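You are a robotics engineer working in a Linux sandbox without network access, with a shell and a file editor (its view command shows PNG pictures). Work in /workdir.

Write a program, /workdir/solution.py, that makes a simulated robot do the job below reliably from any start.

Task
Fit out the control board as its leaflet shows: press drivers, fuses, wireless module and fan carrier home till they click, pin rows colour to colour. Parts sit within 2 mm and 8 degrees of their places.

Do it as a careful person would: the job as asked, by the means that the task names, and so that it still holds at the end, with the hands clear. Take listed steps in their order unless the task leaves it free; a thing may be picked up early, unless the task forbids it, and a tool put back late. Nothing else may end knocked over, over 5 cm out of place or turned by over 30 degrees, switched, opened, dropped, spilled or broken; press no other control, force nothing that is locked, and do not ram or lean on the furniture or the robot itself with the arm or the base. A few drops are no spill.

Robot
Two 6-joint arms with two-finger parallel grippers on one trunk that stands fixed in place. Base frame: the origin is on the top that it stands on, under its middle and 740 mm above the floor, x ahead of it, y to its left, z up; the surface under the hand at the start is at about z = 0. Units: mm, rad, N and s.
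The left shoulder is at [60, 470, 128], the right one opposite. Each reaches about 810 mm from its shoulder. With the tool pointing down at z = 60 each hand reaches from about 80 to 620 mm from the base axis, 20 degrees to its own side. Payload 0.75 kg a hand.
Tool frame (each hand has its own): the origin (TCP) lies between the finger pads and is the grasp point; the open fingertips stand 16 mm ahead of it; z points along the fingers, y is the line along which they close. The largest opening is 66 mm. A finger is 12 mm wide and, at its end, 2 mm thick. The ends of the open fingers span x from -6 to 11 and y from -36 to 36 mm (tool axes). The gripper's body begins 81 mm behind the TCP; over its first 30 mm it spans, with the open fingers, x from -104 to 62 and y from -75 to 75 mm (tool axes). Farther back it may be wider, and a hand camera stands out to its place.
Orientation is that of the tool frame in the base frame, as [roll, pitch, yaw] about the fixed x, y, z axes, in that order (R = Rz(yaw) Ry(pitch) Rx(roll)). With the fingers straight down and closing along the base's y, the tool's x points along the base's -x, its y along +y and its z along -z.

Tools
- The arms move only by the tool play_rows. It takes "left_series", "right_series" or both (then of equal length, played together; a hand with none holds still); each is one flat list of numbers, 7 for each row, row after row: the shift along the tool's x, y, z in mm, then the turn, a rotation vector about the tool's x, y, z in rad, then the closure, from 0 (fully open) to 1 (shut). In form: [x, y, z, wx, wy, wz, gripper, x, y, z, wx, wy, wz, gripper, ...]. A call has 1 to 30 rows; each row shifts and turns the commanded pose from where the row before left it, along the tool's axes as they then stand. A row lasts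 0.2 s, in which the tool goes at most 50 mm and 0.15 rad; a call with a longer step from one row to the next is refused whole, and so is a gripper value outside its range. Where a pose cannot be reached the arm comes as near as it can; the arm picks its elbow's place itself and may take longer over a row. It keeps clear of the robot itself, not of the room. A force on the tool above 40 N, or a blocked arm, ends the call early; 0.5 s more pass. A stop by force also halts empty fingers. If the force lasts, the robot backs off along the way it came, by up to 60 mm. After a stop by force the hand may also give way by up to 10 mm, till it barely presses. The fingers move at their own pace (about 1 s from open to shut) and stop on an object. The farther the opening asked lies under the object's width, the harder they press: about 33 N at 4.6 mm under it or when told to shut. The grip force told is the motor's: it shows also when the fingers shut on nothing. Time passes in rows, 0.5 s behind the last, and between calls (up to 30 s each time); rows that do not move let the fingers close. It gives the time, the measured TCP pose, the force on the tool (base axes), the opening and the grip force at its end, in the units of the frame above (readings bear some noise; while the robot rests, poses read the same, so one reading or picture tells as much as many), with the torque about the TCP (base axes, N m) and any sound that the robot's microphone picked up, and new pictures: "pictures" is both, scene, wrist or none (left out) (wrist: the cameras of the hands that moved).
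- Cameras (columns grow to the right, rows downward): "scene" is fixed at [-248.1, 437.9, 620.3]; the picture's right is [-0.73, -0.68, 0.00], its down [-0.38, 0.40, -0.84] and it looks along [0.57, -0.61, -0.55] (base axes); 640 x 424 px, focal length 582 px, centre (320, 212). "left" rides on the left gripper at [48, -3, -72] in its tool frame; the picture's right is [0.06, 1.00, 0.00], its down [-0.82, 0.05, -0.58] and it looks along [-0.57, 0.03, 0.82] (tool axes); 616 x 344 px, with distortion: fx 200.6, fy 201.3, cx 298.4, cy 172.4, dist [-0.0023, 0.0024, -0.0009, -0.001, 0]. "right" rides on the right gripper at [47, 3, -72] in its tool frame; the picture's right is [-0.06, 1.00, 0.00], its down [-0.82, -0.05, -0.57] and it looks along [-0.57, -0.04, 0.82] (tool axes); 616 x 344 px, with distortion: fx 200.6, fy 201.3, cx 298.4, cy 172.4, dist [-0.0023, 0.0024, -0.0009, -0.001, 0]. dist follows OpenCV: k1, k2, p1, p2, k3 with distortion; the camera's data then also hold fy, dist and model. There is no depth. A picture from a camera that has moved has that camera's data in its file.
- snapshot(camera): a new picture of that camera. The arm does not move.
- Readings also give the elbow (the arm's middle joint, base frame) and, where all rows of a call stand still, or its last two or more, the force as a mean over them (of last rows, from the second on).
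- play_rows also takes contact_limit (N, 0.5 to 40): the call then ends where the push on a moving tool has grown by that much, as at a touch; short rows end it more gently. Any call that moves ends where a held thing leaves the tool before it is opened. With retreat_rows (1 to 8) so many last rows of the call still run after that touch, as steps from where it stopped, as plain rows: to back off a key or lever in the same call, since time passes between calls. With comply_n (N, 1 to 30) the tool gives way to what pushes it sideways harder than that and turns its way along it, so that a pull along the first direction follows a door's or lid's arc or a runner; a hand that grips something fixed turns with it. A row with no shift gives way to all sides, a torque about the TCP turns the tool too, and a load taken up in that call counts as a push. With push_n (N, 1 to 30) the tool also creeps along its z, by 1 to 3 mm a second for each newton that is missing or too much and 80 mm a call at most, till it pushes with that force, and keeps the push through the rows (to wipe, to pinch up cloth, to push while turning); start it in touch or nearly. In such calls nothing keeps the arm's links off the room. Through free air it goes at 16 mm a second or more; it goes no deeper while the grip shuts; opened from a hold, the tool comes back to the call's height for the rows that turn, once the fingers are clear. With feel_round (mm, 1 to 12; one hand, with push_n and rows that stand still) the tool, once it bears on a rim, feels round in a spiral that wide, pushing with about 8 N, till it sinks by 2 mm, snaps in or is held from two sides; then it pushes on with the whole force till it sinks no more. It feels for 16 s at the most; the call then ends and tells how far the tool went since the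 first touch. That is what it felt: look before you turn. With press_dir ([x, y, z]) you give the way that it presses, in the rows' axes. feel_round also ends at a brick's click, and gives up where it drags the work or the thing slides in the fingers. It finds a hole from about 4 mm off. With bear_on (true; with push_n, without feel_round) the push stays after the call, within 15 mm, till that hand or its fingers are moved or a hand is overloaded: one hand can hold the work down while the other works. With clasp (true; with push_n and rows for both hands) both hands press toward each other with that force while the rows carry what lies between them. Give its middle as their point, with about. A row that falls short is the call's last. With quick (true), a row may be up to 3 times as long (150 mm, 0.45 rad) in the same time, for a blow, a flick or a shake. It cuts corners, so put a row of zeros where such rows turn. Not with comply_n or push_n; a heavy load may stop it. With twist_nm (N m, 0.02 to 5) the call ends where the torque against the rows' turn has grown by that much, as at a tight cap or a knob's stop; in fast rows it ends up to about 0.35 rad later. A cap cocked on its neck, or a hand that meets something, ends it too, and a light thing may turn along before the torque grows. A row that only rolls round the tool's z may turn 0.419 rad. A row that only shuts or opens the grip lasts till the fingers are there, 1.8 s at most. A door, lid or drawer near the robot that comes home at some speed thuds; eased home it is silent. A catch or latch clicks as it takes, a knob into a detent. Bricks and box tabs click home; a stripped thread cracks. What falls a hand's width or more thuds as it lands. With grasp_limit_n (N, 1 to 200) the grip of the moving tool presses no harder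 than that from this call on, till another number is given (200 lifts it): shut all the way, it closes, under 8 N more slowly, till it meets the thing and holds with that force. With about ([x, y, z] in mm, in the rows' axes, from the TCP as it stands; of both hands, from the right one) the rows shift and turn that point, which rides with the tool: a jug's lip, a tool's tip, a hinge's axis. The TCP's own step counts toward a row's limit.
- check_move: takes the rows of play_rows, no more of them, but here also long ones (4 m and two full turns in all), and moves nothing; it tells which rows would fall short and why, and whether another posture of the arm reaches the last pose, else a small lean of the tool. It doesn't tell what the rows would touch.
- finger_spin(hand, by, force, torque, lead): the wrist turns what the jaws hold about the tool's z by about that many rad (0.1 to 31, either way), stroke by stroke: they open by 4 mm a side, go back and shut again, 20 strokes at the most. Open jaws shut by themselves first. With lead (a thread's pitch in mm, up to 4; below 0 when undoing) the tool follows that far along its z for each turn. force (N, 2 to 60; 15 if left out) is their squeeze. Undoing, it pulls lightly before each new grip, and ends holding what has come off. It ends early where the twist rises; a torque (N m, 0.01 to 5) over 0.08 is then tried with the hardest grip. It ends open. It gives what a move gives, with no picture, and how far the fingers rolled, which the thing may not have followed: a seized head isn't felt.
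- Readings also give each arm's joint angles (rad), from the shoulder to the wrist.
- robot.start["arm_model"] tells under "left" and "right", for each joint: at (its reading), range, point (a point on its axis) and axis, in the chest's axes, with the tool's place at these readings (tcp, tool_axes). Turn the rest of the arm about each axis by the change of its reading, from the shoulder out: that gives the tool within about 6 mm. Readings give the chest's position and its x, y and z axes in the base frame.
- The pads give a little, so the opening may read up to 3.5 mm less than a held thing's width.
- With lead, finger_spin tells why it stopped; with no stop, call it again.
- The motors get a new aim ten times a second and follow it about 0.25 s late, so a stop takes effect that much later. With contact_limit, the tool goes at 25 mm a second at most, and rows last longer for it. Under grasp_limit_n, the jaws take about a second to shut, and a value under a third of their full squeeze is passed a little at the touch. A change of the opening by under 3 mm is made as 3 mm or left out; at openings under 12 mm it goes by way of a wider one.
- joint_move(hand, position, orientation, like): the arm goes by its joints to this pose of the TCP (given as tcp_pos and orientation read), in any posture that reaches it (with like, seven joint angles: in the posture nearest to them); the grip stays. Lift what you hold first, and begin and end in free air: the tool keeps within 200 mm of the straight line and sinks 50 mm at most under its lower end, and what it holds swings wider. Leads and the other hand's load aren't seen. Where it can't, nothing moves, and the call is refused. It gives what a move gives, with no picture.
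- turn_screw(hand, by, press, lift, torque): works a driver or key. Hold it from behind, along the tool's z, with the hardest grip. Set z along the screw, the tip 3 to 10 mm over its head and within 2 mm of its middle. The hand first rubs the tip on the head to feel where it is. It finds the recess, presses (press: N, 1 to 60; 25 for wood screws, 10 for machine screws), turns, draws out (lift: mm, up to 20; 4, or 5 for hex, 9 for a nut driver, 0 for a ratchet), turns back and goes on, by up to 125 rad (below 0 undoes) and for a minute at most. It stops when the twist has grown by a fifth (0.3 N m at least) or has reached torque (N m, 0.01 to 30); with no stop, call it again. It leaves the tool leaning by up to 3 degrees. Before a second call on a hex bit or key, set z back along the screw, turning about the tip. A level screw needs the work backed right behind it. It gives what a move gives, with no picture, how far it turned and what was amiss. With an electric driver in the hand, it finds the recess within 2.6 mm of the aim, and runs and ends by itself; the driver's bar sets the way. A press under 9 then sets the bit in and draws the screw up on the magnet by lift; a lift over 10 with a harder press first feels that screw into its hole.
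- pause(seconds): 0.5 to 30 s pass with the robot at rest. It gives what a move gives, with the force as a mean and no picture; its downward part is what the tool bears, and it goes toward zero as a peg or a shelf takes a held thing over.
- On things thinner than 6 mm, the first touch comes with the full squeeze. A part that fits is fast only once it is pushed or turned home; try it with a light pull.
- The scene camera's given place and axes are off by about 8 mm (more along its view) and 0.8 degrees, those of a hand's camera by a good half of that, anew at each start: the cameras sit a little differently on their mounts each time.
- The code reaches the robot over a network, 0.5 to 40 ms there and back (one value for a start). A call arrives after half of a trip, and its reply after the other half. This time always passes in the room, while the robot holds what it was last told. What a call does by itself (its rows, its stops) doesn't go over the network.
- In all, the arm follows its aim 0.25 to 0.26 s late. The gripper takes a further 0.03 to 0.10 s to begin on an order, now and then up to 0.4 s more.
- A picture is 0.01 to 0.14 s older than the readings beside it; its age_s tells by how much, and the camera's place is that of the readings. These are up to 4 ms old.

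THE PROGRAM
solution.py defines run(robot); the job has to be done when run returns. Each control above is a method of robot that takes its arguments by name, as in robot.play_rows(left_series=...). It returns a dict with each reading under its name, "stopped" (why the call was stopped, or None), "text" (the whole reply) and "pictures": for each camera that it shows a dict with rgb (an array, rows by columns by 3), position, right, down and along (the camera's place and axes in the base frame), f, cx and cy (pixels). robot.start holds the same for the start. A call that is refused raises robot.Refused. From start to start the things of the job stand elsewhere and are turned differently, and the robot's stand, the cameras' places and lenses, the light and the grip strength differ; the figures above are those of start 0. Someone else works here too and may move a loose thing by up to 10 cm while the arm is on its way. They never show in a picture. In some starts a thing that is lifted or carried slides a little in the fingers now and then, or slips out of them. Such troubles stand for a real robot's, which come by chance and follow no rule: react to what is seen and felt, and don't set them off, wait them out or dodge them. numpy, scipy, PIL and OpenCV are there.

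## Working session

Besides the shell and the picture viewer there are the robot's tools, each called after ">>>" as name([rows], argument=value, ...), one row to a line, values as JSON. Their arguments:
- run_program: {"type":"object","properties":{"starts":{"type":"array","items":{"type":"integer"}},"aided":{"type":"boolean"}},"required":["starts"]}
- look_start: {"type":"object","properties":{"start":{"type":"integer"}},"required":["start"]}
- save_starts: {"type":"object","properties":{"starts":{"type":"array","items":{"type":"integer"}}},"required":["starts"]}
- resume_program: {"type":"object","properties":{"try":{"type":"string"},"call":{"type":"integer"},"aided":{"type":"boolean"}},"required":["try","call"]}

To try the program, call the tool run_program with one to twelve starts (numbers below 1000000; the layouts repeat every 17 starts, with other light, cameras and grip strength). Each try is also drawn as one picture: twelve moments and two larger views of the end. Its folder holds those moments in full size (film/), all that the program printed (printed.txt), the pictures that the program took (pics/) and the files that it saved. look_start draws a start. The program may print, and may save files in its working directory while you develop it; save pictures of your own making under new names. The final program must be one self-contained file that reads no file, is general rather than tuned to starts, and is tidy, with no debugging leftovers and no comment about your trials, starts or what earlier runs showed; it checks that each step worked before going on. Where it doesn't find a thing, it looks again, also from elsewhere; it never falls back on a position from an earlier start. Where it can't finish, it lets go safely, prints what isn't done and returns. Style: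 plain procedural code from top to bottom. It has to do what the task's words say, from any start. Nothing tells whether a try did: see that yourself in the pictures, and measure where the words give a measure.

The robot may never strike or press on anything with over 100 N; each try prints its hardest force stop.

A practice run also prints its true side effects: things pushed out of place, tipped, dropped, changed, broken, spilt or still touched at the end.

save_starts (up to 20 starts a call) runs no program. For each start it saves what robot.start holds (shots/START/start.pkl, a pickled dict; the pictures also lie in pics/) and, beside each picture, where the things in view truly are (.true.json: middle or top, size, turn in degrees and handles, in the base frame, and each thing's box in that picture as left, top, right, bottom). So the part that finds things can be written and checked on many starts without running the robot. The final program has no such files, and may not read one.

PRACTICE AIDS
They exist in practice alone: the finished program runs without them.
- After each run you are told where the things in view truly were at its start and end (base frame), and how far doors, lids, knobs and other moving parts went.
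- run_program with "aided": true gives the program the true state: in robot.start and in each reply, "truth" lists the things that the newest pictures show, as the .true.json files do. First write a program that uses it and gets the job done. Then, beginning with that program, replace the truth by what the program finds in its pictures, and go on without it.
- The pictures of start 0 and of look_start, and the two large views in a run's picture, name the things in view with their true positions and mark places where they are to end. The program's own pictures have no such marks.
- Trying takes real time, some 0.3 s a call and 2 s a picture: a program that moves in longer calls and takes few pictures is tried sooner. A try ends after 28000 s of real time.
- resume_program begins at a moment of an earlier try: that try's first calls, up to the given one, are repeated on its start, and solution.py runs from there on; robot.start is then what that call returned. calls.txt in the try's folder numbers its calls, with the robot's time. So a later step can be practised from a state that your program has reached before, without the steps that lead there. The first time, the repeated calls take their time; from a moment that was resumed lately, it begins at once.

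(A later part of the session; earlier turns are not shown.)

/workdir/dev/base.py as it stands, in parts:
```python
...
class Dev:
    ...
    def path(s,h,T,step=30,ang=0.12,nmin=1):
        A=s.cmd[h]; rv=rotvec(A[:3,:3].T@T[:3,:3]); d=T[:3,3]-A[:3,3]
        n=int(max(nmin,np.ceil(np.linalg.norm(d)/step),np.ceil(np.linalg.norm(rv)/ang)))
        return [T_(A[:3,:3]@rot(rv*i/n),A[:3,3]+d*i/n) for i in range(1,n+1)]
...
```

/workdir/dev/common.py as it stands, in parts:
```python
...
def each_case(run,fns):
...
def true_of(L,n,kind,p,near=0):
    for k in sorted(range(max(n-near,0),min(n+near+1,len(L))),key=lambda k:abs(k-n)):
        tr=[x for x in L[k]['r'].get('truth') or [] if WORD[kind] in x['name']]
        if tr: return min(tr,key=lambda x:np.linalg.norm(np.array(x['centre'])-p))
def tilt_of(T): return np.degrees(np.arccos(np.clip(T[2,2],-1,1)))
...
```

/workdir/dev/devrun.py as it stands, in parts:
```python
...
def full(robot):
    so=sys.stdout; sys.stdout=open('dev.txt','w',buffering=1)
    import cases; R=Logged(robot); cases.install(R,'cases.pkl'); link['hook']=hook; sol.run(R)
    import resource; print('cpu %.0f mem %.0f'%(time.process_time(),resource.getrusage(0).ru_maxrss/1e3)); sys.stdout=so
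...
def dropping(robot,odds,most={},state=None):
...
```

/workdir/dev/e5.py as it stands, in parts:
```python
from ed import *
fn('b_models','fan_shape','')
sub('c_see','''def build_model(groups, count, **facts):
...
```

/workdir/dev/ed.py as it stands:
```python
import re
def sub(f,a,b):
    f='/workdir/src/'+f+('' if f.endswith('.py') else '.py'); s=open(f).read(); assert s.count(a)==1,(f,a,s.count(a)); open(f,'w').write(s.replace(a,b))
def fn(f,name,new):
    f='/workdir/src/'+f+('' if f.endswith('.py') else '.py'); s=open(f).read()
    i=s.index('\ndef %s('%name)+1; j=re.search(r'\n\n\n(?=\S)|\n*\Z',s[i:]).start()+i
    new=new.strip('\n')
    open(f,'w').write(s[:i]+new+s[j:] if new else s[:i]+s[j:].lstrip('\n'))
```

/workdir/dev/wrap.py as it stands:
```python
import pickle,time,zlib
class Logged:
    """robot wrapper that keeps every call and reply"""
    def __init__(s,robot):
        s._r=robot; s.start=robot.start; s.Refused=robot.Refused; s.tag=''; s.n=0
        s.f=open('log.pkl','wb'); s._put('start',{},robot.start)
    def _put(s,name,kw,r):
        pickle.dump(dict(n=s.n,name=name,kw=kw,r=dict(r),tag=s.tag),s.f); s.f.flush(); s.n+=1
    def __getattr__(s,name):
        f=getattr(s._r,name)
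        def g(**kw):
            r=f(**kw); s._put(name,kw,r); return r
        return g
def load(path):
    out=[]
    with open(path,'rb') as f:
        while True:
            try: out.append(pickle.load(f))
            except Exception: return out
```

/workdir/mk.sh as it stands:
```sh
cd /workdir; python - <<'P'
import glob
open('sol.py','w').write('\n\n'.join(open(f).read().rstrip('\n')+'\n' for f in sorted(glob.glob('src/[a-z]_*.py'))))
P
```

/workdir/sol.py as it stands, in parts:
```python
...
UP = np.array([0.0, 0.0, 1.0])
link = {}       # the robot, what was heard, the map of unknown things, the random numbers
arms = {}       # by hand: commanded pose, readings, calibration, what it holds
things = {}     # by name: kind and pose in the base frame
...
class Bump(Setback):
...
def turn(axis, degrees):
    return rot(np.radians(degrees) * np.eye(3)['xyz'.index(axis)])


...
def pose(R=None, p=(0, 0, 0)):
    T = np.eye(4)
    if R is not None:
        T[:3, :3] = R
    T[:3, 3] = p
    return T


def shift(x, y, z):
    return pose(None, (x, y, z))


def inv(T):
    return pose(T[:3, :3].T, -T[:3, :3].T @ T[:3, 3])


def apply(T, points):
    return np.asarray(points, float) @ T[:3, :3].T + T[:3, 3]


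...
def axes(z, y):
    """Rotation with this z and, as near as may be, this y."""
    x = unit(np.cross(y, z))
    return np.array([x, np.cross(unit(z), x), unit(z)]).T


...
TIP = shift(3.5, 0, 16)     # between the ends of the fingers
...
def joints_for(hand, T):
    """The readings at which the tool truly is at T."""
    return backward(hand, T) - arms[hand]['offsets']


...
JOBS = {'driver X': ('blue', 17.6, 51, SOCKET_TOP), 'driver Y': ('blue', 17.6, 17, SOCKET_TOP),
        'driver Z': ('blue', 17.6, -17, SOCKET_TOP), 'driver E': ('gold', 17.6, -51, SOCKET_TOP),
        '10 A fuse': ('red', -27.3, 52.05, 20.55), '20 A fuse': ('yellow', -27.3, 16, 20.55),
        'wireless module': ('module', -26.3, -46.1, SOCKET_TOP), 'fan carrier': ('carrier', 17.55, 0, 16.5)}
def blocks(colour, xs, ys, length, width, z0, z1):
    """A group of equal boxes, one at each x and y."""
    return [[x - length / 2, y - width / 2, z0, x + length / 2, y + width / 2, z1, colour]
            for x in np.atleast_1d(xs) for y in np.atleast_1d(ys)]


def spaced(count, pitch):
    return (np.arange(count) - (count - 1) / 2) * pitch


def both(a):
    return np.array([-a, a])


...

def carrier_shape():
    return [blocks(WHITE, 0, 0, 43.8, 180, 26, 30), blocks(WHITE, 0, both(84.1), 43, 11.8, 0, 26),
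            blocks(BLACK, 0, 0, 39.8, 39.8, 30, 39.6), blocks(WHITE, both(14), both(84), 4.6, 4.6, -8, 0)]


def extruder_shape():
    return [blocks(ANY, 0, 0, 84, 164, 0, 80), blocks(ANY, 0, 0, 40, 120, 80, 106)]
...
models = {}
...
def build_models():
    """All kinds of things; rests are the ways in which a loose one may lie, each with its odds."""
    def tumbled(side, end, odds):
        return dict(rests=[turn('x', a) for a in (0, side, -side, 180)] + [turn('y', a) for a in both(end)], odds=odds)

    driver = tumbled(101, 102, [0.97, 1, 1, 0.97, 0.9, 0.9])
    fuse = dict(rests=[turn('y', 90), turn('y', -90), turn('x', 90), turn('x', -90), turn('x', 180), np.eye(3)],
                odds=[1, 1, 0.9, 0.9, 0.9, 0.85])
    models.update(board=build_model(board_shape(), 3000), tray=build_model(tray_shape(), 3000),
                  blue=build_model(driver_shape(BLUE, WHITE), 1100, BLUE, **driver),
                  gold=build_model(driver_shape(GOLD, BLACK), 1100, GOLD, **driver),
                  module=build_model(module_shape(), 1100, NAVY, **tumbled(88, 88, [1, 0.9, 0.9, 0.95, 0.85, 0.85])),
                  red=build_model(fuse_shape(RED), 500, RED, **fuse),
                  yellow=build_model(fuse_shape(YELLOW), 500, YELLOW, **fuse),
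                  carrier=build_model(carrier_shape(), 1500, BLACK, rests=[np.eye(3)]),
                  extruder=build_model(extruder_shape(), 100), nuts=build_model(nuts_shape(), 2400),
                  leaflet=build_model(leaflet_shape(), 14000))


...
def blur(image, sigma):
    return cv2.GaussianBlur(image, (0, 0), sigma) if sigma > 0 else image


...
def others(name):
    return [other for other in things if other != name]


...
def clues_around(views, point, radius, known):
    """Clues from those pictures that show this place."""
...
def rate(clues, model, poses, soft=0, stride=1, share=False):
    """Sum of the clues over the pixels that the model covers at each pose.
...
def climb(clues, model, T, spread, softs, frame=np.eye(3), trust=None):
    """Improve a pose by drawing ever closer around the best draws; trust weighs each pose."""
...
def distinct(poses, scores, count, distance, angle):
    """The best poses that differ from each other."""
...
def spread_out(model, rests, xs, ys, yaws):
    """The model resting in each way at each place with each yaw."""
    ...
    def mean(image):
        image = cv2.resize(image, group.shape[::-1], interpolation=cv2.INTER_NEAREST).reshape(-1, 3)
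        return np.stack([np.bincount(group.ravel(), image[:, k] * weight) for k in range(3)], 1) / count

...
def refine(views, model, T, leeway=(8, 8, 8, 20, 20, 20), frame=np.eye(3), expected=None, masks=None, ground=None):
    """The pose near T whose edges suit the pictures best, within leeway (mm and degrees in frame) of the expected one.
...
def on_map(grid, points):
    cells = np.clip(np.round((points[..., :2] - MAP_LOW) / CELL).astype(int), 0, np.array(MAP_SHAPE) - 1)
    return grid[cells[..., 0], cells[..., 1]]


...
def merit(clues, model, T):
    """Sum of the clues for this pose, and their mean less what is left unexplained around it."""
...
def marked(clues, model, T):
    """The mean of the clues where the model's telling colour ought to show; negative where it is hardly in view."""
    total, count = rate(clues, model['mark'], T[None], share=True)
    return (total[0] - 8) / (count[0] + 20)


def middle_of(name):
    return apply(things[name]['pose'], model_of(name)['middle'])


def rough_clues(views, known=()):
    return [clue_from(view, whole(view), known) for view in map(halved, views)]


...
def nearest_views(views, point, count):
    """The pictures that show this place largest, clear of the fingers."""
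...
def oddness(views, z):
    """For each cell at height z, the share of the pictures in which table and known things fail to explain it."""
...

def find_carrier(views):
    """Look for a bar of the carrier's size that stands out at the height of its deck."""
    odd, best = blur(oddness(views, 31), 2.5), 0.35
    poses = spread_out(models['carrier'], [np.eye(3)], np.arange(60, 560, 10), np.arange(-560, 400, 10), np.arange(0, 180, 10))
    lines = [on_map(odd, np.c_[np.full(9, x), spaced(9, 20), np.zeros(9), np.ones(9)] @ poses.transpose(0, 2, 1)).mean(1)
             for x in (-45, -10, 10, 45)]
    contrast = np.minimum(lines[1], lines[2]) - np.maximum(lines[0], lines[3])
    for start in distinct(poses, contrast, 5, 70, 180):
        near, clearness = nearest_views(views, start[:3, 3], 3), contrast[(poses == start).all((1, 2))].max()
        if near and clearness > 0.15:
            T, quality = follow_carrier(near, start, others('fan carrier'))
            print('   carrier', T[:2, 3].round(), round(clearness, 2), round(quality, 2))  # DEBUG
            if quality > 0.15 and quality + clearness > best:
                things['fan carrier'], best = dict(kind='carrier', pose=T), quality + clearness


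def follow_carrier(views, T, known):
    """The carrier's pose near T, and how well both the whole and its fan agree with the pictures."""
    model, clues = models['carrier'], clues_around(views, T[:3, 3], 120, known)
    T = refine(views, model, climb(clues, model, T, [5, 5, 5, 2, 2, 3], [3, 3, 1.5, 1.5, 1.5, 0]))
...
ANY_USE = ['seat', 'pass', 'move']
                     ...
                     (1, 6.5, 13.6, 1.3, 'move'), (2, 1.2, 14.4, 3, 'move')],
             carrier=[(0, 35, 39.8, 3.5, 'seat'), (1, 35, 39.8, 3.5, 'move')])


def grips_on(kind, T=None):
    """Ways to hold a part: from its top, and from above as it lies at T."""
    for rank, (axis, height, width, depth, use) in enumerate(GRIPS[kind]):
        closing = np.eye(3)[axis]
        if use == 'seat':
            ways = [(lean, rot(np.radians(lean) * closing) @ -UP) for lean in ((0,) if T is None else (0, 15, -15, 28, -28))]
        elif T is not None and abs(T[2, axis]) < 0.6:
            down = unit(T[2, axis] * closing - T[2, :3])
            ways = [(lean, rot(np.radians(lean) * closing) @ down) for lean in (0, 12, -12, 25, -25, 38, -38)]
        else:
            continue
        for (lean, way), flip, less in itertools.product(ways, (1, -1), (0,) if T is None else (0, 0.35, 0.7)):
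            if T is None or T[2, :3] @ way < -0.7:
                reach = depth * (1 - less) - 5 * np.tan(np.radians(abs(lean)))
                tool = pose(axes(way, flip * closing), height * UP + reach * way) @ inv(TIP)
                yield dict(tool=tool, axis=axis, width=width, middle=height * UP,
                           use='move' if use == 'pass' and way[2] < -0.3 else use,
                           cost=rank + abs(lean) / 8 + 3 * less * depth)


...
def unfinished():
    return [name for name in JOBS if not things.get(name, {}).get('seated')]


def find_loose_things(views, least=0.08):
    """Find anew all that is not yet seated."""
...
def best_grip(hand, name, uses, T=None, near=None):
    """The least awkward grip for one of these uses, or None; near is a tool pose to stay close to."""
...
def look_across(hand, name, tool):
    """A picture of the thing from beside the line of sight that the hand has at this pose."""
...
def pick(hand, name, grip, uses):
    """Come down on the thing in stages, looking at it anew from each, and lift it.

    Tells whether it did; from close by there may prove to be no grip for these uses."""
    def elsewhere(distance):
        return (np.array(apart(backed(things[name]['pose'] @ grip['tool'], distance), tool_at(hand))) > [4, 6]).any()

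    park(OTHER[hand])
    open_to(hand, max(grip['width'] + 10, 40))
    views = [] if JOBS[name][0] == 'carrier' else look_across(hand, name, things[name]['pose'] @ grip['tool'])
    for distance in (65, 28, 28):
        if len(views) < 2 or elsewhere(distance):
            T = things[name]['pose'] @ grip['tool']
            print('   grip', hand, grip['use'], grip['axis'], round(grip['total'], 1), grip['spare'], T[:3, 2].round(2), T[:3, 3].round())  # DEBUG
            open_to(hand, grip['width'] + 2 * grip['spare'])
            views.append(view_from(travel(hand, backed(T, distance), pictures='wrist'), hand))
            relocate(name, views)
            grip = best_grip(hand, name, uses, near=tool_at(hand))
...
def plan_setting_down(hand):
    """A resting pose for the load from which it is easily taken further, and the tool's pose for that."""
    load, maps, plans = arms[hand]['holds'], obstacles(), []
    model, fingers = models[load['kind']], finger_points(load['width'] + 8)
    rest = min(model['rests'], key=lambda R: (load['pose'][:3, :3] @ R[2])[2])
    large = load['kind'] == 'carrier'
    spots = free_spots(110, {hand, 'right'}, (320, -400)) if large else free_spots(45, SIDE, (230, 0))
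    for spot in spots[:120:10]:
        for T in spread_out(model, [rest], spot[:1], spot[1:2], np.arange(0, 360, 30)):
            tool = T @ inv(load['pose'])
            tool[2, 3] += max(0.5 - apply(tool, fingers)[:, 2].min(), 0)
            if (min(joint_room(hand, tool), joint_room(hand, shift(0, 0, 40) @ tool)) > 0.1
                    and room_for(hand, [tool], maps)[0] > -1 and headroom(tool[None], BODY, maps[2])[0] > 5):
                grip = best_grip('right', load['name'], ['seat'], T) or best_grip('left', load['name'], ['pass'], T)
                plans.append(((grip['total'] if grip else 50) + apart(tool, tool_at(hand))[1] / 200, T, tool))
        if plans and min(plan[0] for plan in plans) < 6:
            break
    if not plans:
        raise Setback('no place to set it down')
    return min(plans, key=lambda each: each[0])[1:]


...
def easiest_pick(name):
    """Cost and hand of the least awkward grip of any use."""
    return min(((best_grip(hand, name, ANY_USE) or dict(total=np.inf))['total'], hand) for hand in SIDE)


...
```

View /workdir/v/a.png

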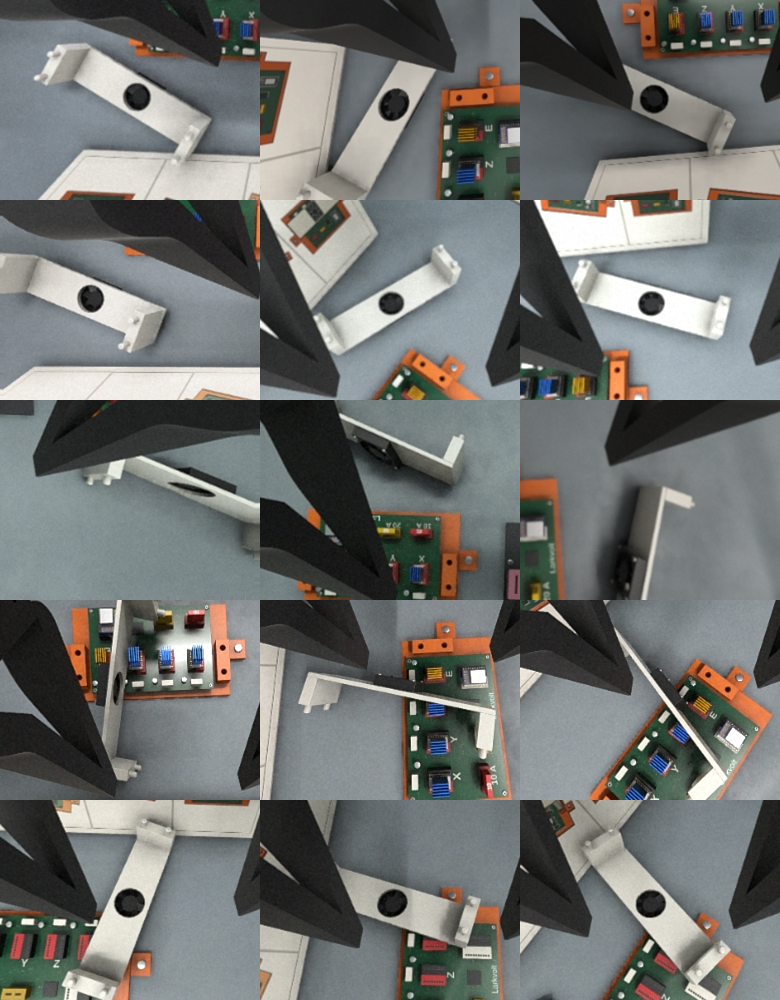

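```bash
cd /workdir/dev; cat > e6.py <<'EOF'
from ed import *
fn('b_models','carrier_shape','''
def carrier_shape():
    return [blocks(WHITE, 0, 0, 43.8, 180, 26, 30), blocks(WHITE, 0, both(84.1), 43, 11.8, 0, 26),
            blocks(BLACK, 0, 0, 39.8, 39.8, 30, 39.6), blocks(WHITE, both(14), both(84), 4.6, 4.6, -8, 0),
            blocks(BLACK, 0, 0, 28, 16, 25.98, 26) + blocks(BLACK, 0, both(11), 16, 6, 25.98, 26)]
''')
sub('c_see','BLACK, rests=[np.eye(3)]),',"BLACK, rests=[turn('y', a) for a in (0, 90, -90, 180)]),")
fn('e_find','find_carrier','''
def find_carrier(views):
    """Look for bars of the carrier's size that stand out, and try on them each way in which it may lie."""
    model, odd, best = models['carrier'], blur(np.maximum(oddness(views, 31), oddness(views, 15)), 2.5), 0.2
    bars = spread_out(model, [np.eye(3)], np.arange(60, 560, 10), np.arange(-560, 400, 10), np.arange(0, 180, 10))
    lines = [on_map(odd, np.c_[np.full(9, x), spaced(9, 20), np.zeros(9), np.ones(9)] @ bars.transpose(0, 2, 1)).mean(1)
             for x in (-45, 0, 45)]
    bars = bars[np.argsort(np.maximum(lines[0], lines[2]) - lines[1])[:800]]
    poses = np.vstack([bars @ shift(0, 0, -model['pins']) @ T for T in spread_out(model, model['rests'], [0], [0], [0])])
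    clues = rough_clues(views, things)
    scores = rate(clues, model, poses, 3, 8)
    for start in distinct(poses, scores, 5, 50, 60):
        near = nearest_views(views, apply(start, model['middle']), 4)
        if near:
            T, quality = follow_carrier(near, start, others('fan carrier'), 2)
            print('   carrier', apply(T, model['middle']).round(), round(np.degrees(np.arccos(T[2, 2]))), round(scores[(poses == start).all((1, 2))].max()), round(quality, 2))  # DEBUG
            if quality > best:
                things['fan carrier'], best = dict(kind='carrier', pose=T), quality
''')
fn('e_find','follow_carrier','''
def follow_carrier(views, T, known, doubt=1):
    """The carrier's pose near T, and how well both the whole and its fan agree with the pictures."""
    model = models['carrier']
    clues = clues_around(views, apply(T, model['middle']), 120, known)
    T = climb(clues, model, T, doubt * np.array([5, 5, 5, 4, 4, 3]), [3] * 2 * doubt + [1.5, 1.5, 1.5, 0])
    T = refine(views, model, T)
    return T, min(merit(clues, model, T)[1], 2 * marked(clues, model, T))
''')
EOF
python e6.py; sh ../mk.sh
cat > t81.py <<'EOF'
# carrier finding against the truth
from common import *
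import glob,io,contextlib
part=int(sys.argv[1]); only=sys.argv[2].split(','); most=int(sys.argv[3]); verbose=len(sys.argv)>4
runs=[p.split('/')[-2] for p in sorted(glob.glob('/workdir/runs/*/cases.pkl')) if any(o in p for o in only)]
for run in runs[part::2]:
  seen=[]
  for c,args,L in each_case(run,['find_loose_things']):
    if 'fan carrier' not in unfinished(): continue
    t=true_of(L,c['n'],'carrier',np.zeros(3),8)
    if not t: continue
    key=(tuple(np.round(np.array(t['centre'])/20)),t['tilt']//30)
    if seen.count(key)>=most: continue
    seen.append(key)
    for n in unfinished(): things.pop(n,None)
    buf=io.StringIO(); t0=time.process_time()
    with contextlib.redirect_stdout(buf): find_carrier(args[0])
    qs=[float(l.split()[-1]) for l in buf.getvalue().split('\n') if l]
    if 'fan carrier' in things:
        T=things['fan carrier']['pose']; d=np.linalg.norm(middle_of('fan carrier')-t['centre']); tl=tilt_of(T)
    else: d=tl=999
    ok=d<15 and abs(tl-t['tilt'])<8
    print(run,c['n'],len(args[0]),'OK ' if ok else 'BAD',t['centre'],t['tilt'],'d %.0f tilt %.0f'%(d,tl),qs,'%.0fs'%(time.process_time()-t0),flush=True)
    if verbose and not ok: print(buf.getvalue())
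EOF
(python t81.py 0 033,028_start172 2 v > o0.txt & python t81.py 1 033,028_start172 2 v > o1.txt; wait) 2>&1; cat o0.txt o1.txt
```

```text
028_start172 22 18 OK  [386.0, -299.0, 24.0] 0 d 3 tilt 1 [0.77, 0.54, 0.53, 0.57, 0.58] 7s
028_start172 320 10 OK  [485.0, -247.0, 24.0] 180 d 2 tilt 179 [0.7, 0.7, 0.18, 0.56, -0.21] 5s
028_start172 329 18 OK  [485.0, -247.0, 24.0] 180 d 3 tilt 179 [0.66, -0.12, 0.66, 0.21, -0.07] 6s
028_start172 379 21 BAD [466.0, -331.0, 24.0] 180 d 999 tilt 999 [-1.0, -1.09, -0.88, -1.01, -0.5] 9s
   carrier [ 489. -244.   68.] 155 8222 -1.0
   carrier [ 490. -246.   69.] 156 7774 -1.09
   carrier [ 491. -259.   36.] 13 7717 -0.88
   carrier [ 480. -242.   60.] 111 5725 -1.01
   carrier [ 504. -260.   28.] 74 5465 -0.5

028_start172 392 10 OK  [466.0, -331.0, 24.0] 180 d 3 tilt 178 [0.76, 0.76, 0.06, 0.12, 0.11] 5s
033_start186 22 18 OK  [292.0, -217.0, 24.0] 0 d 1 tilt 0 [0.58, 0.45, 0.54, 0.32, -1.34] 9s
033_start186 38 11 OK  [292.0, -217.0, 24.0] 0 d 1 tilt 0 [0.59, 0.4, 0.43, 0.45, -0.6] 5s
033_start186 117 11 OK  [348.0, -268.0, 29.0] 173 d 1 tilt 173 [0.73, 0.17, 0.09, 0.6, 0.75] 6s
033_start186 217 11 OK  [352.0, -253.0, 32.0] 171 d 1 tilt 172 [0.66, 0.26, 0.25, 0.59, 0.66] 6s
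033_start186 240 11 OK  [354.0, -235.0, 34.0] 173 d 2 tilt 171 [0.6, 0.2, 0.54, 0.64, -0.59] 5s
033_start186 264 11 OK  [351.0, -256.0, 31.0] 173 d 1 tilt 174 [0.69, 0.1, 0.11, 0.56, 0.68] 7s
033_start186 524 11 OK  [350.0, -275.0, 26.0] 172 d 1 tilt 172 [0.73, 0.13, 0.16, 0.64] 6s
033_start186 545 11 OK  [347.0, -293.0, 24.0] 180 d 1 tilt 179 [0.73, 0.2, 0.19, 0.45, 0.71] 6s
033_start186 610 11 OK  [350.0, -289.0, 24.0] 180 d 2 tilt 179 [0.7, 0.17, 0.24, 0.64, -0.6] 6s
033_start186 634 11 OK  [352.0, -288.0, 24.0] 179 d 2 tilt 179 [0.68, 0.29, 0.27, 0.59, -0.59] 5s
033_start186 654 11 OK  [350.0, -297.0, 24.0] 180 d 1 tilt 178 [0.69, 0.08, 0.6, 0.08, 0.69] 6s
033_start186 663 19 OK  [350.0, -297.0, 24.0] 180 d 2 tilt 179 [0.69, 0.23, 0.61, 0.08, -0.56] 8s
033_start188 23 19 OK  [143.0, -232.0, 24.0] 0 d 2 tilt 0 [0.68, 0.39, 0.48, 0.49, 0.39] 7s
033_start188 48 11 OK  [143.0, -232.0, 24.0] 0 d 2 tilt 1 [0.69, 0.47, 0.49, 0.5, -0.71] 4s
033_start188 419 11 OK  [283.0, -171.0, 27.0] 2 d 2 tilt 2 [0.56, 0.4, 0.44, 0.48, -0.73] 6s
033_start188 440 11 OK  [283.0, -170.0, 27.0] 2 d 1 tilt 3 [0.5, 0.33, 0.37, 0.42, -0.58] 6s
033_start190 23 19 OK  [387.0, -164.0, 24.0] 0 d 8 tilt 1 [0.74, 0.52, 0.5, 0.58, -1.27] 8s
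033_start190 147 11 OK  [387.0, -164.0, 24.0] 0 d 8 tilt 1 [0.76, 0.57, 0.6, 0.7, -0.8] 5s
033_start190 442 11 OK  [338.0, -201.0, 39.0] 90 d 8 tilt 89 [0.55, -0.67, -0.58, -0.57, -0.53] 5s
033_start190 451 19 BAD [338.0, -200.0, 33.0] 76 d 18 tilt 91 [0.35, -0.67, 0.1, 0.42, -1.55] 9s
   carrier [ 329. -198.   52.] 83 1731 0.35
   carrier [ 330. -202.   38.] 101 929 -0.67
   carrier [ 327. -200.   44.] 23 843 0.1
   carrier [ 328. -199.   47.] 91 419 0.42
   carrier [308. 302.  12.] 86 13 -1.55

033_start190 467 11 OK  [338.0, -200.0, 33.0] 76 d 8 tilt 76 [0.5, -0.03, 0.12, -0.59, -0.61] 5s
033_start190 530 20 BAD [219.0, -283.0, 26.0] 173 d 139 tilt 76 [0.19, 0.5, -0.37, -0.41, -1.34] 8s
   carrier [ 543. -173.   39.] 8 3743 0.19
   carrier [ 330. -200.   33.] 76 2480 0.5
   carrier [ 529. -187.   45.] 95 2441 -0.37
   carrier [ 546. -167.   44.] 169 2247 -0.41
   carrier [ 439. -189.   39.] 156 2221 -1.34

033_start190 598 11 OK  [219.0, -283.0, 26.0] 173 d 8 tilt 174 [0.75, 0.22, 0.1, 0.61, 0.75] 6s
033_start185 23 19 OK  [296.0, -374.0, 24.0] 0 d 4 tilt 1 [0.75, 0.75, 0.55, 0.51, 0.73] 7s
033_start185 39 11 OK  [296.0, -374.0, 24.0] 0 d 4 tilt 1 [0.75, 0.75, 0.47, -1.01, -0.98] 4s
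033_start185 392 11 OK  [435.0, -208.0, 24.0] 180 d 3 tilt 180 [0.79, 0.03, 0.13, 0.68, -0.57] 6s
033_start185 401 19 OK  [435.0, -208.0, 24.0] 180 d 4 tilt 180 [0.76, 0.28, 0.56, 0.35, -0.48] 8s
033_start185 425 11 OK  [446.0, -212.0, 24.0] 180 d 3 tilt 180 [0.79, 0.06, 0.08, 0.69, -0.57] 6s
033_start185 434 19 OK  [446.0, -212.0, 24.0] 180 d 3 tilt 178 [0.73, 0.44, 0.62, 0.32, -0.53] 9s
033_start185 484 11 OK  [460.0, -222.0, 24.0] 180 d 5 tilt 179 [0.76, 0.13, 0.34, 0.66, -0.58] 5s
033_start185 493 19 OK  [460.0, -222.0, 24.0] 180 d 4 tilt 179 [0.78, 0.4, 0.17, 0.58, 0.77] 9s
033_start187 23 19 OK  [307.0, -359.0, 24.0] 0 d 1 tilt 1 [0.72, 0.5, 0.43, 0.62, -1.41] 7s
033_start187 46 11 OK  [307.0, -359.0, 24.0] 0 d 2 tilt 1 [0.74, 0.51, 0.61, 0.65, -0.59] 5s
033_start187 532 11 OK  [392.0, -301.0, 24.0] 180 d 1 tilt 178 [0.77, 0.13, 0.03, 0.65, -0.68] 6s
033_start187 541 19 OK  [392.0, -301.0, 24.0] 180 d 1 tilt 179 [0.79, 0.28, 0.14, 0.56, 0.78] 10s
033_start189 23 19 OK  [386.0, -299.0, 24.0] 0 d 3 tilt 1 [0.78, 0.57, 0.52, 0.61, 0.61] 7s
033_start189 46 11 OK  [386.0, -299.0, 24.0] 0 d 3 tilt 1 [0.76, 0.53, 0.59, 0.65, -0.6] 5s
033_start189 466 11 OK  [194.0, -119.0, 22.0] 90 d 3 tilt 90 [0.64, -0.61, -0.6, -0.6, -0.6] 4s
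033_start189 481 11 OK  [194.0, -119.0, 22.0] 90 d 2 tilt 90 [0.64, -0.61, -0.61, -0.61, -0.63] 4s
```

```bash
cd /workdir/dev; cat > e7.py <<'EOF'
from ed import *
fn('e_find','find_carrier','''
def find_carrier(views):
    """Look for bars of the carrier's size that stand out, and try on them each way in which it may lie."""
    model, odd, best = models['carrier'], blur(np.maximum(oddness(views, 31), oddness(views, 15)), 2.5), 0
    bars = spread_out(model, [np.eye(3)], np.arange(60, 560, 10), np.arange(-560, 400, 10), np.arange(0, 180, 10))
    lines = [on_map(odd, np.c_[np.full(9, x), spaced(9, 20), np.zeros(9), np.ones(9)] @ bars.transpose(0, 2, 1)).mean(1)
             for x in (-45, 0, 45)]
    bars = bars[np.argsort(np.maximum(lines[0], lines[2]) - lines[1])[:800]] @ shift(0, 0, -model['pins'])
    poses = np.vstack([bars @ T for T in spread_out(model, model['rests'], [0], [0], [0])])
    clues = rough_clues(views, things)
    for start in distinct(poses, rate(clues, model, poses, 3, 8), 5, 50, 60):
        near = nearest_views(views, apply(start, model['middle']), 4)
        T, quality = follow_carrier(near, start, others('fan carrier'), 2) if near else (start, 0)
        score = quality * rate(clues, model, T[None], 3)[0]
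        print('   carrier', apply(T, model['middle']).round(), round(np.degrees(np.arccos(T[2, 2]))), round(score), round(quality, 2))  # DEBUG
        if quality > 0.2 and score > best:
            things['fan carrier'], best = dict(kind='carrier', pose=T), score
''')
sub('f_plan',"carrier=[(0, 35, 39.8, 3.5, 'seat'), (1, 35, 39.8, 3.5, 'move')])","carrier=[(0, 35, 39.8, 3.5, 'seat')])")
sub('f_plan','''def grips_on(kind, T=None):
    """Ways to hold a part: from its top, and from above as it lies at T."""
''','''def carrier_grips(T):
    """Ways to move the carrier by its fan or a leg; best are the slanted ones with which it can be turned upward."""
    holds = [(slant, 0, 36 if slant > 30 else 34, 39.8) for slant in (0, 20, 45)]
    holds += [(slant, y, 15, 11.8) for slant in (90, 112, 135, 158, 180) for y in both(84.1)]
    for (slant, y, z, width), side, flip in itertools.product(holds, (1, -1), (1, -1)):
        way, middle = turn('y', side * slant) @ -UP, np.array([8 * side * np.sin(np.radians(slant)), y, z])
        rights = slant in (45, 135) and T[2, 2] < np.cos(np.radians(slant + 15))
        if T[2, :3] @ way < -0.6:
            yield dict(tool=pose(axes(way, [0, flip, 0]), middle) @ inv(TIP), axis=1, width=width, middle=middle,
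                       use='move', cost=1 if rights else 25 + 10 * T[2, :3] @ way)


def grips_on(kind, T=None):
    """Ways to hold a part: from its top, and from above as it lies at T."""
    if kind == 'carrier':
        yield from carrier_grips(T)
''')
sub('h_work',"views = [] if JOBS[name][0] == 'carrier' else look_across(hand, name, things[name]['pose'] @ grip['tool'])","views = look_across(hand, name, things[name]['pose'] @ grip['tool'])")
sub('h_work','''    rest = min(model['rests'], key=lambda R: (load['pose'][:3, :3] @ R[2])[2])
    large = load['kind'] == 'carrier'
''','''    large = load['kind'] == 'carrier'
    rest = min(model['rests'], key=lambda R: max((load['pose'][:3, :3] @ R[2])[2], -0.6 if large else -1))
''')
sub('h_work','''                grip = best_grip('right', load['name'], ['seat'], T) or best_grip('left', load['name'], ['pass'], T)
''','''                grip = best_grip('right', load['name'], ['seat'], T)
                grip = grip or best_grip('right' if large else 'left', load['name'], ['move' if large else 'pass'], T)
''')
EOF
python e7.py; sh ../mk.sh; cd ..; grep "== fan" runs/033_start18[579]/dev.txt runs/033_start190/dev.txt runs/033_start186/dev.txt| head -50 | awk '{printf "%s %s | ", $1, $6} END{print ""}'
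```

```text
runs/033_start185/dev.txt:== 363 | runs/033_start185/dev.txt:== 372 | runs/033_start185/dev.txt:== 379 | runs/033_start185/dev.txt:== 412 | runs/033_start185/dev.txt:== 437 | runs/033_start185/dev.txt:== 471 | runs/033_start185/dev.txt:== 498 | runs/033_start185/dev.txt:== 534 | runs/033_start185/dev.txt:== 561 | runs/033_start187/dev.txt:== 500 | runs/033_start187/dev.txt:== 507 | runs/033_start187/dev.txt:== 518 | runs/033_start187/dev.txt:== 547 | runs/033_start187/dev.txt:== 577 | runs/033_start187/dev.txt:== 606 | runs/033_start187/dev.txt:== 635 | runs/033_start187/dev.txt:== 665 | runs/033_start187/dev.txt:== 693 | runs/033_start189/dev.txt:== 435 | runs/033_start189/dev.txt:== 442 | runs/033_start189/dev.txt:== 453 | runs/033_start189/dev.txt:== 468 | runs/033_start189/dev.txt:== 483 | runs/033_start189/dev.txt:== 498 | runs/033_start189/dev.txt:== 528 | runs/033_start189/dev.txt:== 557 | runs/033_start189/dev.txt:== 585 | runs/033_start190/dev.txt:== 411 | runs/033_start190/dev.txt:== 420 | runs/033_start190/dev.txt:== 429 | runs/033_start190/dev.txt:== 454 | runs/033_start190/dev.txt:== 479 | runs/033_start190/dev.txt:== 504 | runs/033_start190/dev.txt:== 530 | runs/033_start190/dev.txt:== 540 | runs/033_start190/dev.txt:== 548 | runs/033_start190/dev.txt:== 555 | runs/033_start190/dev.txt:== 653 | runs/033_start190/dev.txt:== 679 | runs/033_start190/dev.txt:== 704 | runs/033_start186/dev.txt:== 565 | runs/033_start186/dev.txt:== 574 | runs/033_start186/dev.txt:== 584 | runs/033_start186/dev.txt:== 597 | runs/033_start186/dev.txt:== 621 | runs/033_start186/dev.txt:== 641 | runs/033_start186/dev.txt:== 678 | runs/033_start186/dev.txt:== 698 | runs/033_start186/dev.txt:== 725 | 
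```

```bash
cd /workdir; cat > res.sh <<'EOF'
# usage: res.sh run call [odds]
cat > /workdir/solution.py <<P
import sys; sys.path[:0]=['/workdir','/workdir/dev']
import devrun
def run(robot): devrun.dropping(robot,${3:-{'*':0\}},{'carrier':9},'/workdir/runs/$1/state_$2.pkl')
P
EOF
sh res.sh 033_start187 518; cat solution.py; cd dev; cat > t82.py <<'EOF'
from common import *
import io,contextlib
for run,n0 in (('033_start185',380),('033_start187',518),('033_start189',453),('033_start190',429),('033_start186',104)):
  for c,args,L in each_case(run,['find_loose_things']):
    if c['n']<n0: continue
    link.update(blocked=[],doubtful=[])
    with contextlib.redirect_stdout(io.StringIO()): find_loose_things(args[0])
    name='fan carrier'; print(run,middle_of(name),tilt_of(things[name]['pose']))
    for step in range(4):
        if best_grip('right',name,['seat']): print('   seat',best_grip('right',name,['seat'])['total']); break
        cost,hand=easiest_pick(name)
        if cost==np.inf: print('   none'); break
        g=best_grip(hand,name,ANY_USE); T=things.pop(name)['pose']; print('  ',hand,round(cost,1),g['middle'],(T@g['tool'])[:3,2],joints_for(hand,T@g['tool']))
        arms[hand]['holds']=dict(g,name=name,kind='carrier',pose=inv(g['tool'])); arms[hand]['q']=joints_for(hand,shift(0,0,45)@T@g['tool']); arms[hand]['gap']=g['width']
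        t0=time.time(); T,tool=plan_setting_down(hand); print('      down',T[:3,3],tilt_of(T),tool[:3,2],joints_for(hand,tool),'%.1fs'%(time.time()-t0)); arms[hand]['holds']=None; things[name]=dict(kind='carrier',pose=T)
    break
EOF
python t82.py
```

```text
import sys; sys.path[:0]=['/workdir','/workdir/dev']
import devrun
def run(robot): devrun.dropping(robot,{'*':0},{'carrier':9},'/workdir/runs/033_start187/state_518.pkl')
033_start185 [ 435.84 -205.43   24.85] 179.53511648816894
   right 1.0 [-5.66 84.1  15.  ] [ 0.63 -0.32 -0.7 ] [ 0.91  0.23  2.19 -1.08  0.93  2.23]
      down [ 339.2 -375.    21.9] 90.0 [ 0.71  0.   -0.71] [ 0.9  -0.    2.56 -1.51  0.61 -0.85] 0.2s
   right 2.3 [-5.66  0.   36.  ] [-0.71  0.   -0.71] [0.19 0.62 1.5  0.16 1.81 0.22]
      down [ 325. -390.    8.] 0.0 [ 0.61 -0.35 -0.71] [ 0.87 -0.15  2.61 -1.09  0.91  2.28] 0.1s
   seat 0.0
033_start187 [ 390.98 -301.96   23.61] 178.49696527241696
   right 2.2 [ -5.66 -84.1   15.  ] [ 0.68 -0.24 -0.69] [ 0.97  0.35  2.02 -1.11  0.9   2.15]
      down [ 332.9  -418.68   21.9 ] 90.0 [-0.35  0.61 -0.71] [-0.07  0.46  1.8   0.64  1.43  0.76] 0.1s
   right 1.0 [-5.66  0.   36.  ] [ 0.35 -0.61 -0.71] [ 0.87  0.12  2.36 -0.82  1.16  2.51]
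      down [ 325. -405.    8.] 0.0 [-0.61  0.35 -0.71] [-0.04  0.4   1.84  0.34  1.62  0.43] 0.1s
   seat 0.0
033_start189 [ 196.81 -119.65   22.39] 89.9913861827713
   right 1.0 [ 5.66  0.   36.  ] [-0.65  0.28 -0.71] [ 0.77  0.43  1.84  0.75  1.32 -2.4 ]
      down [ 325. -390.    8.] 0.0 [ 0.61 -0.35 -0.71] [ 0.9  -0.12  2.62 -1.1   0.9  -0.94] 0.1s
   seat 0.0
033_start190 [ 330.01 -202.07   39.36] 89.10121935849531
   right 1.0 [ 5.66  0.   36.  ] [ 0.02  0.71 -0.7 ] [ 0.34  0.06  2.35  1.23  0.74 -1.85]
      down [ 325. -405.    8.] 0.0 [-0.35 -0.61 -0.71] [ 0.52  0.38  1.88 -0.31  1.55 -0.43] 0.1s
   seat 0.0
033_start186 [ 346.86 -268.16   29.56] 172.8771831592654
   right 1.0 [-5.66 84.1  15.  ] [-0.27 -0.6  -0.75] [ 0.94  0.51  1.62 -0.16  1.71 -0.32]
      down [ 317.1  -346.32   21.9 ] 90.0 [ 0.35 -0.61 -0.71] [ 0.83  0.38  1.94 -0.81  1.23  2.32] 0.3s
   right 2.6 [-5.66  0.   36.  ] [-0.35  0.61 -0.71] [-0.1   0.29  2.08  0.61  1.35 -2.51]
      down [ 310. -405.    8.] 0.0 [ 0.35 -0.61 -0.71] [ 0.88  0.05  2.4  -0.82  1.17 -0.69] 0.1s
   seat 0.0
```

>>> resume_program(try="033_start187", call=518, aided=true)

```text
start 187: the program ran to its end; ended at 1610 s after 63 calls; force stops 0; side effects: none; picture: runs/034_start187/film.png
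truly, at the start (base frame, mm): blue motor driver middle [349.0, 172.0, 7.0], turned 131.0 degrees; blue motor driver middle [338.0, 102.0, 12.0], turned 83.0 degrees; blue motor driver middle [422.0, 72.0, 7.0], turned 20.0 degrees; gold motor driver middle [379.0, -125.0, 7.0], turned 155.0 degrees; red fuse middle [151.0, 50.0, 3.0], turned 58.0 degrees; yellow fuse middle [380.0, 122.0, 3.0], turned -27.0 degrees; wireless module middle [369.0, -2.0, 7.0], turned -88.0 degrees; fan carrier middle [307.0, -359.0, 24.0], turned 28.0 degrees; spare gear middle [281.0, 234.0, 25.0], turned -90.0 degrees; cover nut middle [281.0, 379.0, 97.0], turned -90.0 degrees; extruder cover middle [281.0, 424.0, 85.0], turned -90.0 degrees; stripped gear middle [281.0, 413.0, 68.0], turned -84.0 degrees; board leaflet middle [568.0, -166.0, 133.0], turned -87.0 degrees; extruder leaflet middle [585.0, 424.0, 133.0], turned -90.0 degrees
truly, at the end (base frame, mm): blue motor driver middle [299.0, -159.0, 25.0], turned -90.0 degrees; red fuse middle [254.0, -124.0, 23.0], turned 90.0 degrees; yellow fuse middle [254.0, -160.0, 23.0], turned -90.0 degrees; wireless module middle [256.0, -222.0, 21.0], turned -90.0 degrees; fan carrier middle [298.0, -176.0, 33.0], turned 90.0 degrees; extruder cover middle [281.0, 424.0, 85.0], turned -90.0 degrees; spare gear middle [281.0, 234.0, 25.0], turned -90.0 degrees; extruder leaflet middle [585.0, 424.0, 133.0], turned -90.0 degrees; board leaflet middle [568.0, -166.0, 133.0], turned -87.0 degrees
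```

```bash
cd /workdir; cut -c1-180 runs/034_start187/dev.txt; cd dev; cat > t83.py <<'EOF'
from common import *
L=load(f'/workdir/runs/{sys.argv[1]}/log.pkl')
for e in L:
    for x in e['r'].get('truth') or []:
        if 'carrier' in x['name'] and e['n']>=int(sys.argv[2]): print(e['n'],x['centre'],x['yaw'],x.get('tilt'),x.get('foot_top_z'),e['r'].get('right_finger_gap'))
EOF
python t83.py 034_start187 12
```

```text
== fan carrier 0 call 0 cpu 7
   carrier [ 391. -302.   24.] 179 2213 0.76
   carrier [ 389. -301.    5.] 1 261 0.12
   carrier [ 393. -303.   17.] 57 24 0.01
   carrier [ 383. -299.   20.] 139 1694 0.65
   carrier [ 188. -574.   24.] 110 -889 -0.73
   grip right move 1 2.0 5 [ 0.68 -0.25 -0.69] [ 405. -218.   37.]
   relocate fan carrier [ 1.6 -0.2  0.1  0.8 -1.3 -0.4] 0.77
   grip right move 1 1.1 5 [ 0.67 -0.23 -0.71] [ 406. -218.   39.]
   relocate fan carrier [-0.1  0.4  0.1 -0.   0.2 -0. ] 0.75
   at [ 0.38 -0.44 -0.14  0.    0.    0.  ] [-6.6 -7.5  2.4]
   gap right 11.1 11.8 32.8 [-5.3 -5.3  2.3]
   set down right [ 333. -419.   22.] [-0.35  0.61 -0.71]
   relocate fan carrier [0.4 0.5 5.  0.9 0.1 0.2] 0.6
   grip right move 1 1.0 5 [ 0.34 -0.62 -0.71] [ 308. -375.   41.]
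   relocate fan carrier [-0.5 -0.6 -1.5  0.   0.3 -0.2] 0.71
   grip right move 1 1.0 5 [ 0.35 -0.62 -0.7 ] [ 309. -376.   41.]
   relocate fan carrier [-0.6 -0.1  0.7 -0.  -1.  -0.1] 0.69
   at [ 0.44 -0.99  0.12  0.01 -0.01 -0.  ] [-2.9 -5.  -0.9]
   gap right 39.1 39.8 33.1 [-3.2 -4.4  0.2]
   set down right [ 325. -405.    8.] [-0.61  0.35 -0.71]
   relocate fan carrier [ 3.9  0.6  0.1  0.2 -0.8  0. ] 0.55
   grip right seat 0 0.0 5 [-0.01  0.   -1.  ] [ 324. -401.   56.]
   relocate fan carrier [-0.7  0.6 -0.9 -0.1  0.3 -0.1] 0.65
   grip right seat 0 0.0 5 [-0.01  0.   -1.  ] [ 324. -401.   55.]
   relocate fan carrier [ 0.1 -0.3  0.2  0.   0.  -0.1] 0.64
   at [ 1.07  0.18  0.47 -0.01  0.01 -0.  ] [-5.7 -1.  -0.4]
   gap right 39.1 39.8 33.4 [-4.6 -0.4  0.9]
   load right [-0.2 -0.3 -0. ] [-0.  -0.2 -0.2] gap 39.1
   load right [-0.1 -0.1  0.1] [ 0.  0. -0.] gap 39.1
   over [-0.63  0.06  9.26 -0.29  0.26  0.03]
   HEARD ['heard: snap']
   STOPPED right stopped in row 5 (right hand): it sank and bears again, or is held from two sides; the commanded pose is now the measured one 39.1 [-0.1  0.5  1.3]
   push 20 [': [-0.9, -0.9, -7.1]'] [-0.1  0.5  1.3] 39.1
   now [-0.9  -1.22 -0.1  -2.12  2.08 -0.09]
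unfinished []
cpu 33 mem 279
12 [392.0, -301.0, 24.0] 71.0 180 [0.0, 48.0] 65.9
13 [392.0, -301.0, 24.0] 71.0 180 [0.0, 48.0] 65.9
14 [392.0, -301.0, 24.0] 71.0 180 [0.0, 48.0] 65.9
15 [392.0, -301.0, 24.0] 71.0 180 [0.0, 48.0] 40.0
16 [392.0, -301.0, 24.0] 71.0 180 [0.0, 48.0] 22.0
17 [392.0, -301.0, 24.0] 71.0 180 [0.0, 48.0] 22.0
18 [392.0, -301.0, 24.0] 71.0 180 [0.0, 48.0] 22.0
19 [392.0, -301.0, 24.0] 71.0 180 [0.0, 48.0] 11.1
20 [391.0, -302.0, 68.0] 71.0 180 [44.0, 92.0] 11.1
21 [324.0, -398.0, 54.0] 31.0 86 [28.0, 80.0] 11.1
22 [325.0, -399.0, 23.0] 30.0 86 [-1.0, 47.0] 11.1
23 [325.0, -399.0, 23.0] 30.0 85 [-1.0, 47.0] 11.1
24 [325.0, -399.0, 23.0] 30.0 85 [-1.0, 47.0] 11.1
25 [325.0, -399.0, 23.0] 30.0 85 [-1.0, 47.0] 11.1
26 [325.0, -399.0, 23.0] 30.0 85 [-1.0, 47.0] 11.1
27 [324.0, -400.0, 22.0] 30.0 90 [0.0, 44.0] 20.2
28 [324.0, -401.0, 22.0] 29.0 90 [0.0, 44.0] 20.0
29 [324.0, -401.0, 22.0] 29.0 90 [0.0, 44.0] 50.0
30 [324.0, -401.0, 22.0] 29.0 90 [0.0, 44.0] 50.0
31 [324.0, -401.0, 22.0] 29.0 90 [0.0, 44.0] 50.0
32 [324.0, -401.0, 22.0] 29.0 90 [0.0, 44.0] 50.0
33 [324.0, -401.0, 22.0] 29.0 90 [0.0, 44.0] 50.0
34 [324.0, -401.0, 22.0] 29.0 90 [0.0, 44.0] 50.0
35 [324.0, -401.0, 22.0] 29.0 90 [0.0, 44.0] 50.0
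36 [324.0, -401.0, 22.0] 29.0 90 [0.0, 44.0] 50.0
37 [323.0, -401.0, 22.0] 29.0 90 [0.0, 45.0] 39.1
38 [323.0, -402.0, 66.0] 29.0 90 [44.0, 89.0] 39.1
39 [321.0, -404.0, 57.0] 61.0 4 [30.0, 83.0] 39.1
40 [323.0, -403.0, 25.0] 60.0 3 [0.0, 51.0] 39.1
41 [323.0, -403.0, 24.0] 60.0 0 [0.0, 48.0] 48.0
42 [323.0, -403.0, 24.0] 60.0 0 [0.0, 48.0] 48.0
43 [323.0, -403.0, 24.0] 60.0 0 [0.0, 48.0] 51.0
44 [323.0, -403.0, 24.0] 60.0 0 [0.0, 48.0] 51.0
45 [323.0, -403.0, 24.0] 60.0 0 [0.0, 48.0] 51.0
46 [323.0, -403.0, 24.0] 60.0 0 [0.0, 48.0] 51.0
47 [323.0, -403.0, 24.0] 60.0 0 [0.0, 48.0] 51.0
48 [323.0, -403.0, 24.0] 60.0 0 [0.0, 48.0] 51.0
49 [323.0, -403.0, 24.0] 60.0 0 [0.0, 48.0] 51.0
50 [323.0, -403.0, 24.0] 60.0 0 [0.0, 48.0] 51.0
51 [323.0, -403.0, 24.0] 60.0 0 [0.0, 48.0] 39.1
52 [323.0, -403.0, 68.0] 60.0 0 [44.0, 92.0] 39.1
53 [298.0, -176.0, 66.0] 90.0 1 [40.0, 91.0] 39.1
54 [298.0, -177.0, 47.0] 90.0 1 [21.0, 73.0] 39.1
55 [298.0, -177.0, 45.0] 90.0 1 [19.0, 70.0] 39.1
56 [298.0, -176.0, 44.0] 90.0 1 [19.0, 69.0] 39.1
57 [299.0, -176.0, 43.0] 90.0 1 [19.0, 67.0] 39.1
58 [299.0, -177.0, 42.0] 90.0 1 [18.0, 67.0] 39.1
59 [299.0, -176.0, 42.0] 90.0 1 [17.0, 66.0] 39.1
60 [298.0, -176.0, 33.0] 90.0 2 [8.0, 58.0] 39.1
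61 [298.0, -176.0, 33.0] 90.0 2 [8.0, 58.0] 48.0
62 [298.0, -176.0, 33.0] 90.0 2 [8.0, 58.0] 48.0
63 [298.0, -176.0, 33.0] 90.0 2 [8.0, 58.0] 48.0
```

```bash
cd /workdir/dev; cat > t84.py <<'EOF'
from common import *
import glob,collections
C=collections.Counter()
for d in sorted(glob.glob('/workdir/runs/0[23]*/log.pkl')):
    L=load(d); last=None
    for e in L[::-1][:4]:
        for x in e['r'].get('truth') or []:
            if 'carrier' in x['name'] and last is None: last=x
    if last and last['centre'][2]>30 and last['tilt']<20: C[(last['centre'][2],last['tilt'],tuple(last['foot_top_z']))]+=1
    del L
for k in sorted(C): print(k,C[k])
EOF
python t84.py
```

```text
(32.0, 0, (8.0, 56.0)) 24
(32.0, 1, (8.0, 56.0)) 1
(32.0, 1, (8.0, 57.0)) 5
(33.0, 2, (8.0, 57.0)) 2
(33.0, 2, (8.0, 58.0)) 2
(45.0, 12, (9.0, 81.0)) 1
```

```bash
cd /workdir; sh res.sh 033_start190 429
```

```text
(no output)
```

>>> resume_program(try="033_start190", call=429, aided=true)

```text
start 190: the program ran to its end; ended at 1359 s after 43 calls; force stops 0; side effects: none; picture: runs/035_start190/film.png
truly, at the start (base frame, mm): blue motor driver middle [413.0, 16.0, 7.0], turned 66.0 degrees; blue motor driver middle [152.0, 54.0, 7.0], turned -49.0 degrees; blue motor driver middle [411.0, 101.0, 7.0], turned 135.0 degrees; gold motor driver middle [137.0, -88.0, 7.0], turned 76.0 degrees; red fuse middle [206.0, 170.0, 3.0], turned 74.0 degrees; yellow fuse middle [311.0, -69.0, 9.0], turned 42.0 degrees; wireless module middle [336.0, 10.0, 11.0], turned 126.0 degrees; fan carrier middle [387.0, -164.0, 24.0], turned -73.0 degrees; spare gear middle [281.0, 234.0, 25.0], turned -90.0 degrees; cover nut middle [281.0, 379.0, 97.0], turned -90.0 degrees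; board leaflet middle [570.0, -143.0, 133.0], turned -88.0 degrees; extruder cover middle [281.0, 424.0, 85.0], turned -90.0 degrees; stripped gear middle [281.0, 413.0, 68.0], turned -84.0 degrees; cover nut middle [281.0, 469.0, 97.0], turned -90.0 degrees; extruder leaflet middle [585.0, 424.0, 133.0], turned -90.0 degrees
truly, at the end (base frame, mm): blue motor driver middle [299.0, -159.0, 25.0], turned -90.0 degrees; blue motor driver middle [299.0, -125.0, 26.0], turned -90.0 degrees; blue motor driver middle [299.0, -193.0, 26.0], turned -89.0 degrees; red fuse middle [254.0, -124.0, 23.0], turned -90.0 degrees; yellow fuse middle [254.0, -160.0, 23.0], turned -90.0 degrees; wireless module middle [255.0, -222.0, 21.0], turned -90.0 degrees; fan carrier middle [299.0, -176.0, 32.0], turned 90.0 degrees; spare gear middle [281.0, 234.0, 25.0], turned -90.0 degrees; extruder leaflet middle [585.0, 424.0, 133.0], turned -90.0 degrees; board leaflet middle [570.0, -143.0, 133.0], turned -88.0 degrees
```

```bash
cd /workdir; cut -c1-180 runs/035_start190/dev.txt | grep -v "  carrier \["; sh res.sh 033_start185 379 "{'*':0.4}"
```

```text
== fan carrier 0 call 0 cpu 8
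   grip right move 1 1.0 5 [ 0.02  0.71 -0.7 ] [ 327. -231.   59.]
   relocate fan carrier [-0.2 -0.2 -0.2 -0.1 -0.5  0.4] 0.61
   grip right move 1 1.0 5 [ 0.03  0.71 -0.7 ] [ 327. -231.   58.]
   relocate fan carrier [-0.  -0.  -0.2  0.  -0.1 -0.1] 0.57
   at [-0.14 -0.   -0.25 -0.01 -0.    0.  ] [-2.9  0.6  2.1]
   gap right 39.0 39.8 29.8 [ 1.  -0.9  2.8]
   set down right [ 325. -405.    8.] [-0.35 -0.61 -0.71]
   relocate fan carrier [ 0.6  1.  -0.2  0.6  0.4  0.3] 0.77
   grip right seat 0 0.0 5 [-0.01  0.   -1.  ] [ 328. -406.   55.]
   relocate fan carrier [-0.3 -0.   0.3  0.1 -0.3  0.1] 0.71
   grip right seat 0 0.0 5 [-0.01  0.01 -1.  ] [ 328. -406.   56.]
   relocate fan carrier [-0.1  0.2 -0.1 -0.   0.1 -0.1] 0.72
   at [-0.51 -0.1  -0.23 -0.    0.   -0.  ] [1.3 1.3 5.4]
   gap right 39.0 39.8 30.4 [ 0.4 -0.1  6. ]
   load right [ 0.1  0.1 -0.2] [-0.2 -0.4  0. ] gap 39.0
   load right [ 0.  0. -0.] [-0.1  0.2  0. ] gap 39.0
   over [ 0.12  0.17  8.94 -0.17  0.02  0.11]
   HEARD ['heard: snap']
   STOPPED right stopped in row 5 (right hand): it sank and bears again, or is held from two sides; the commanded pose is now the measured one 39.0 [-1.3 -1.1  1.2]
   push 20 ['h: [0.4, -0.1, -8.5]'] [-1.3 -1.1  1.2] 39.0
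   now [-0.66 -0.82 -0.16 -1.19  0.36  0.21]
unfinished []
cpu 40 mem 275
```

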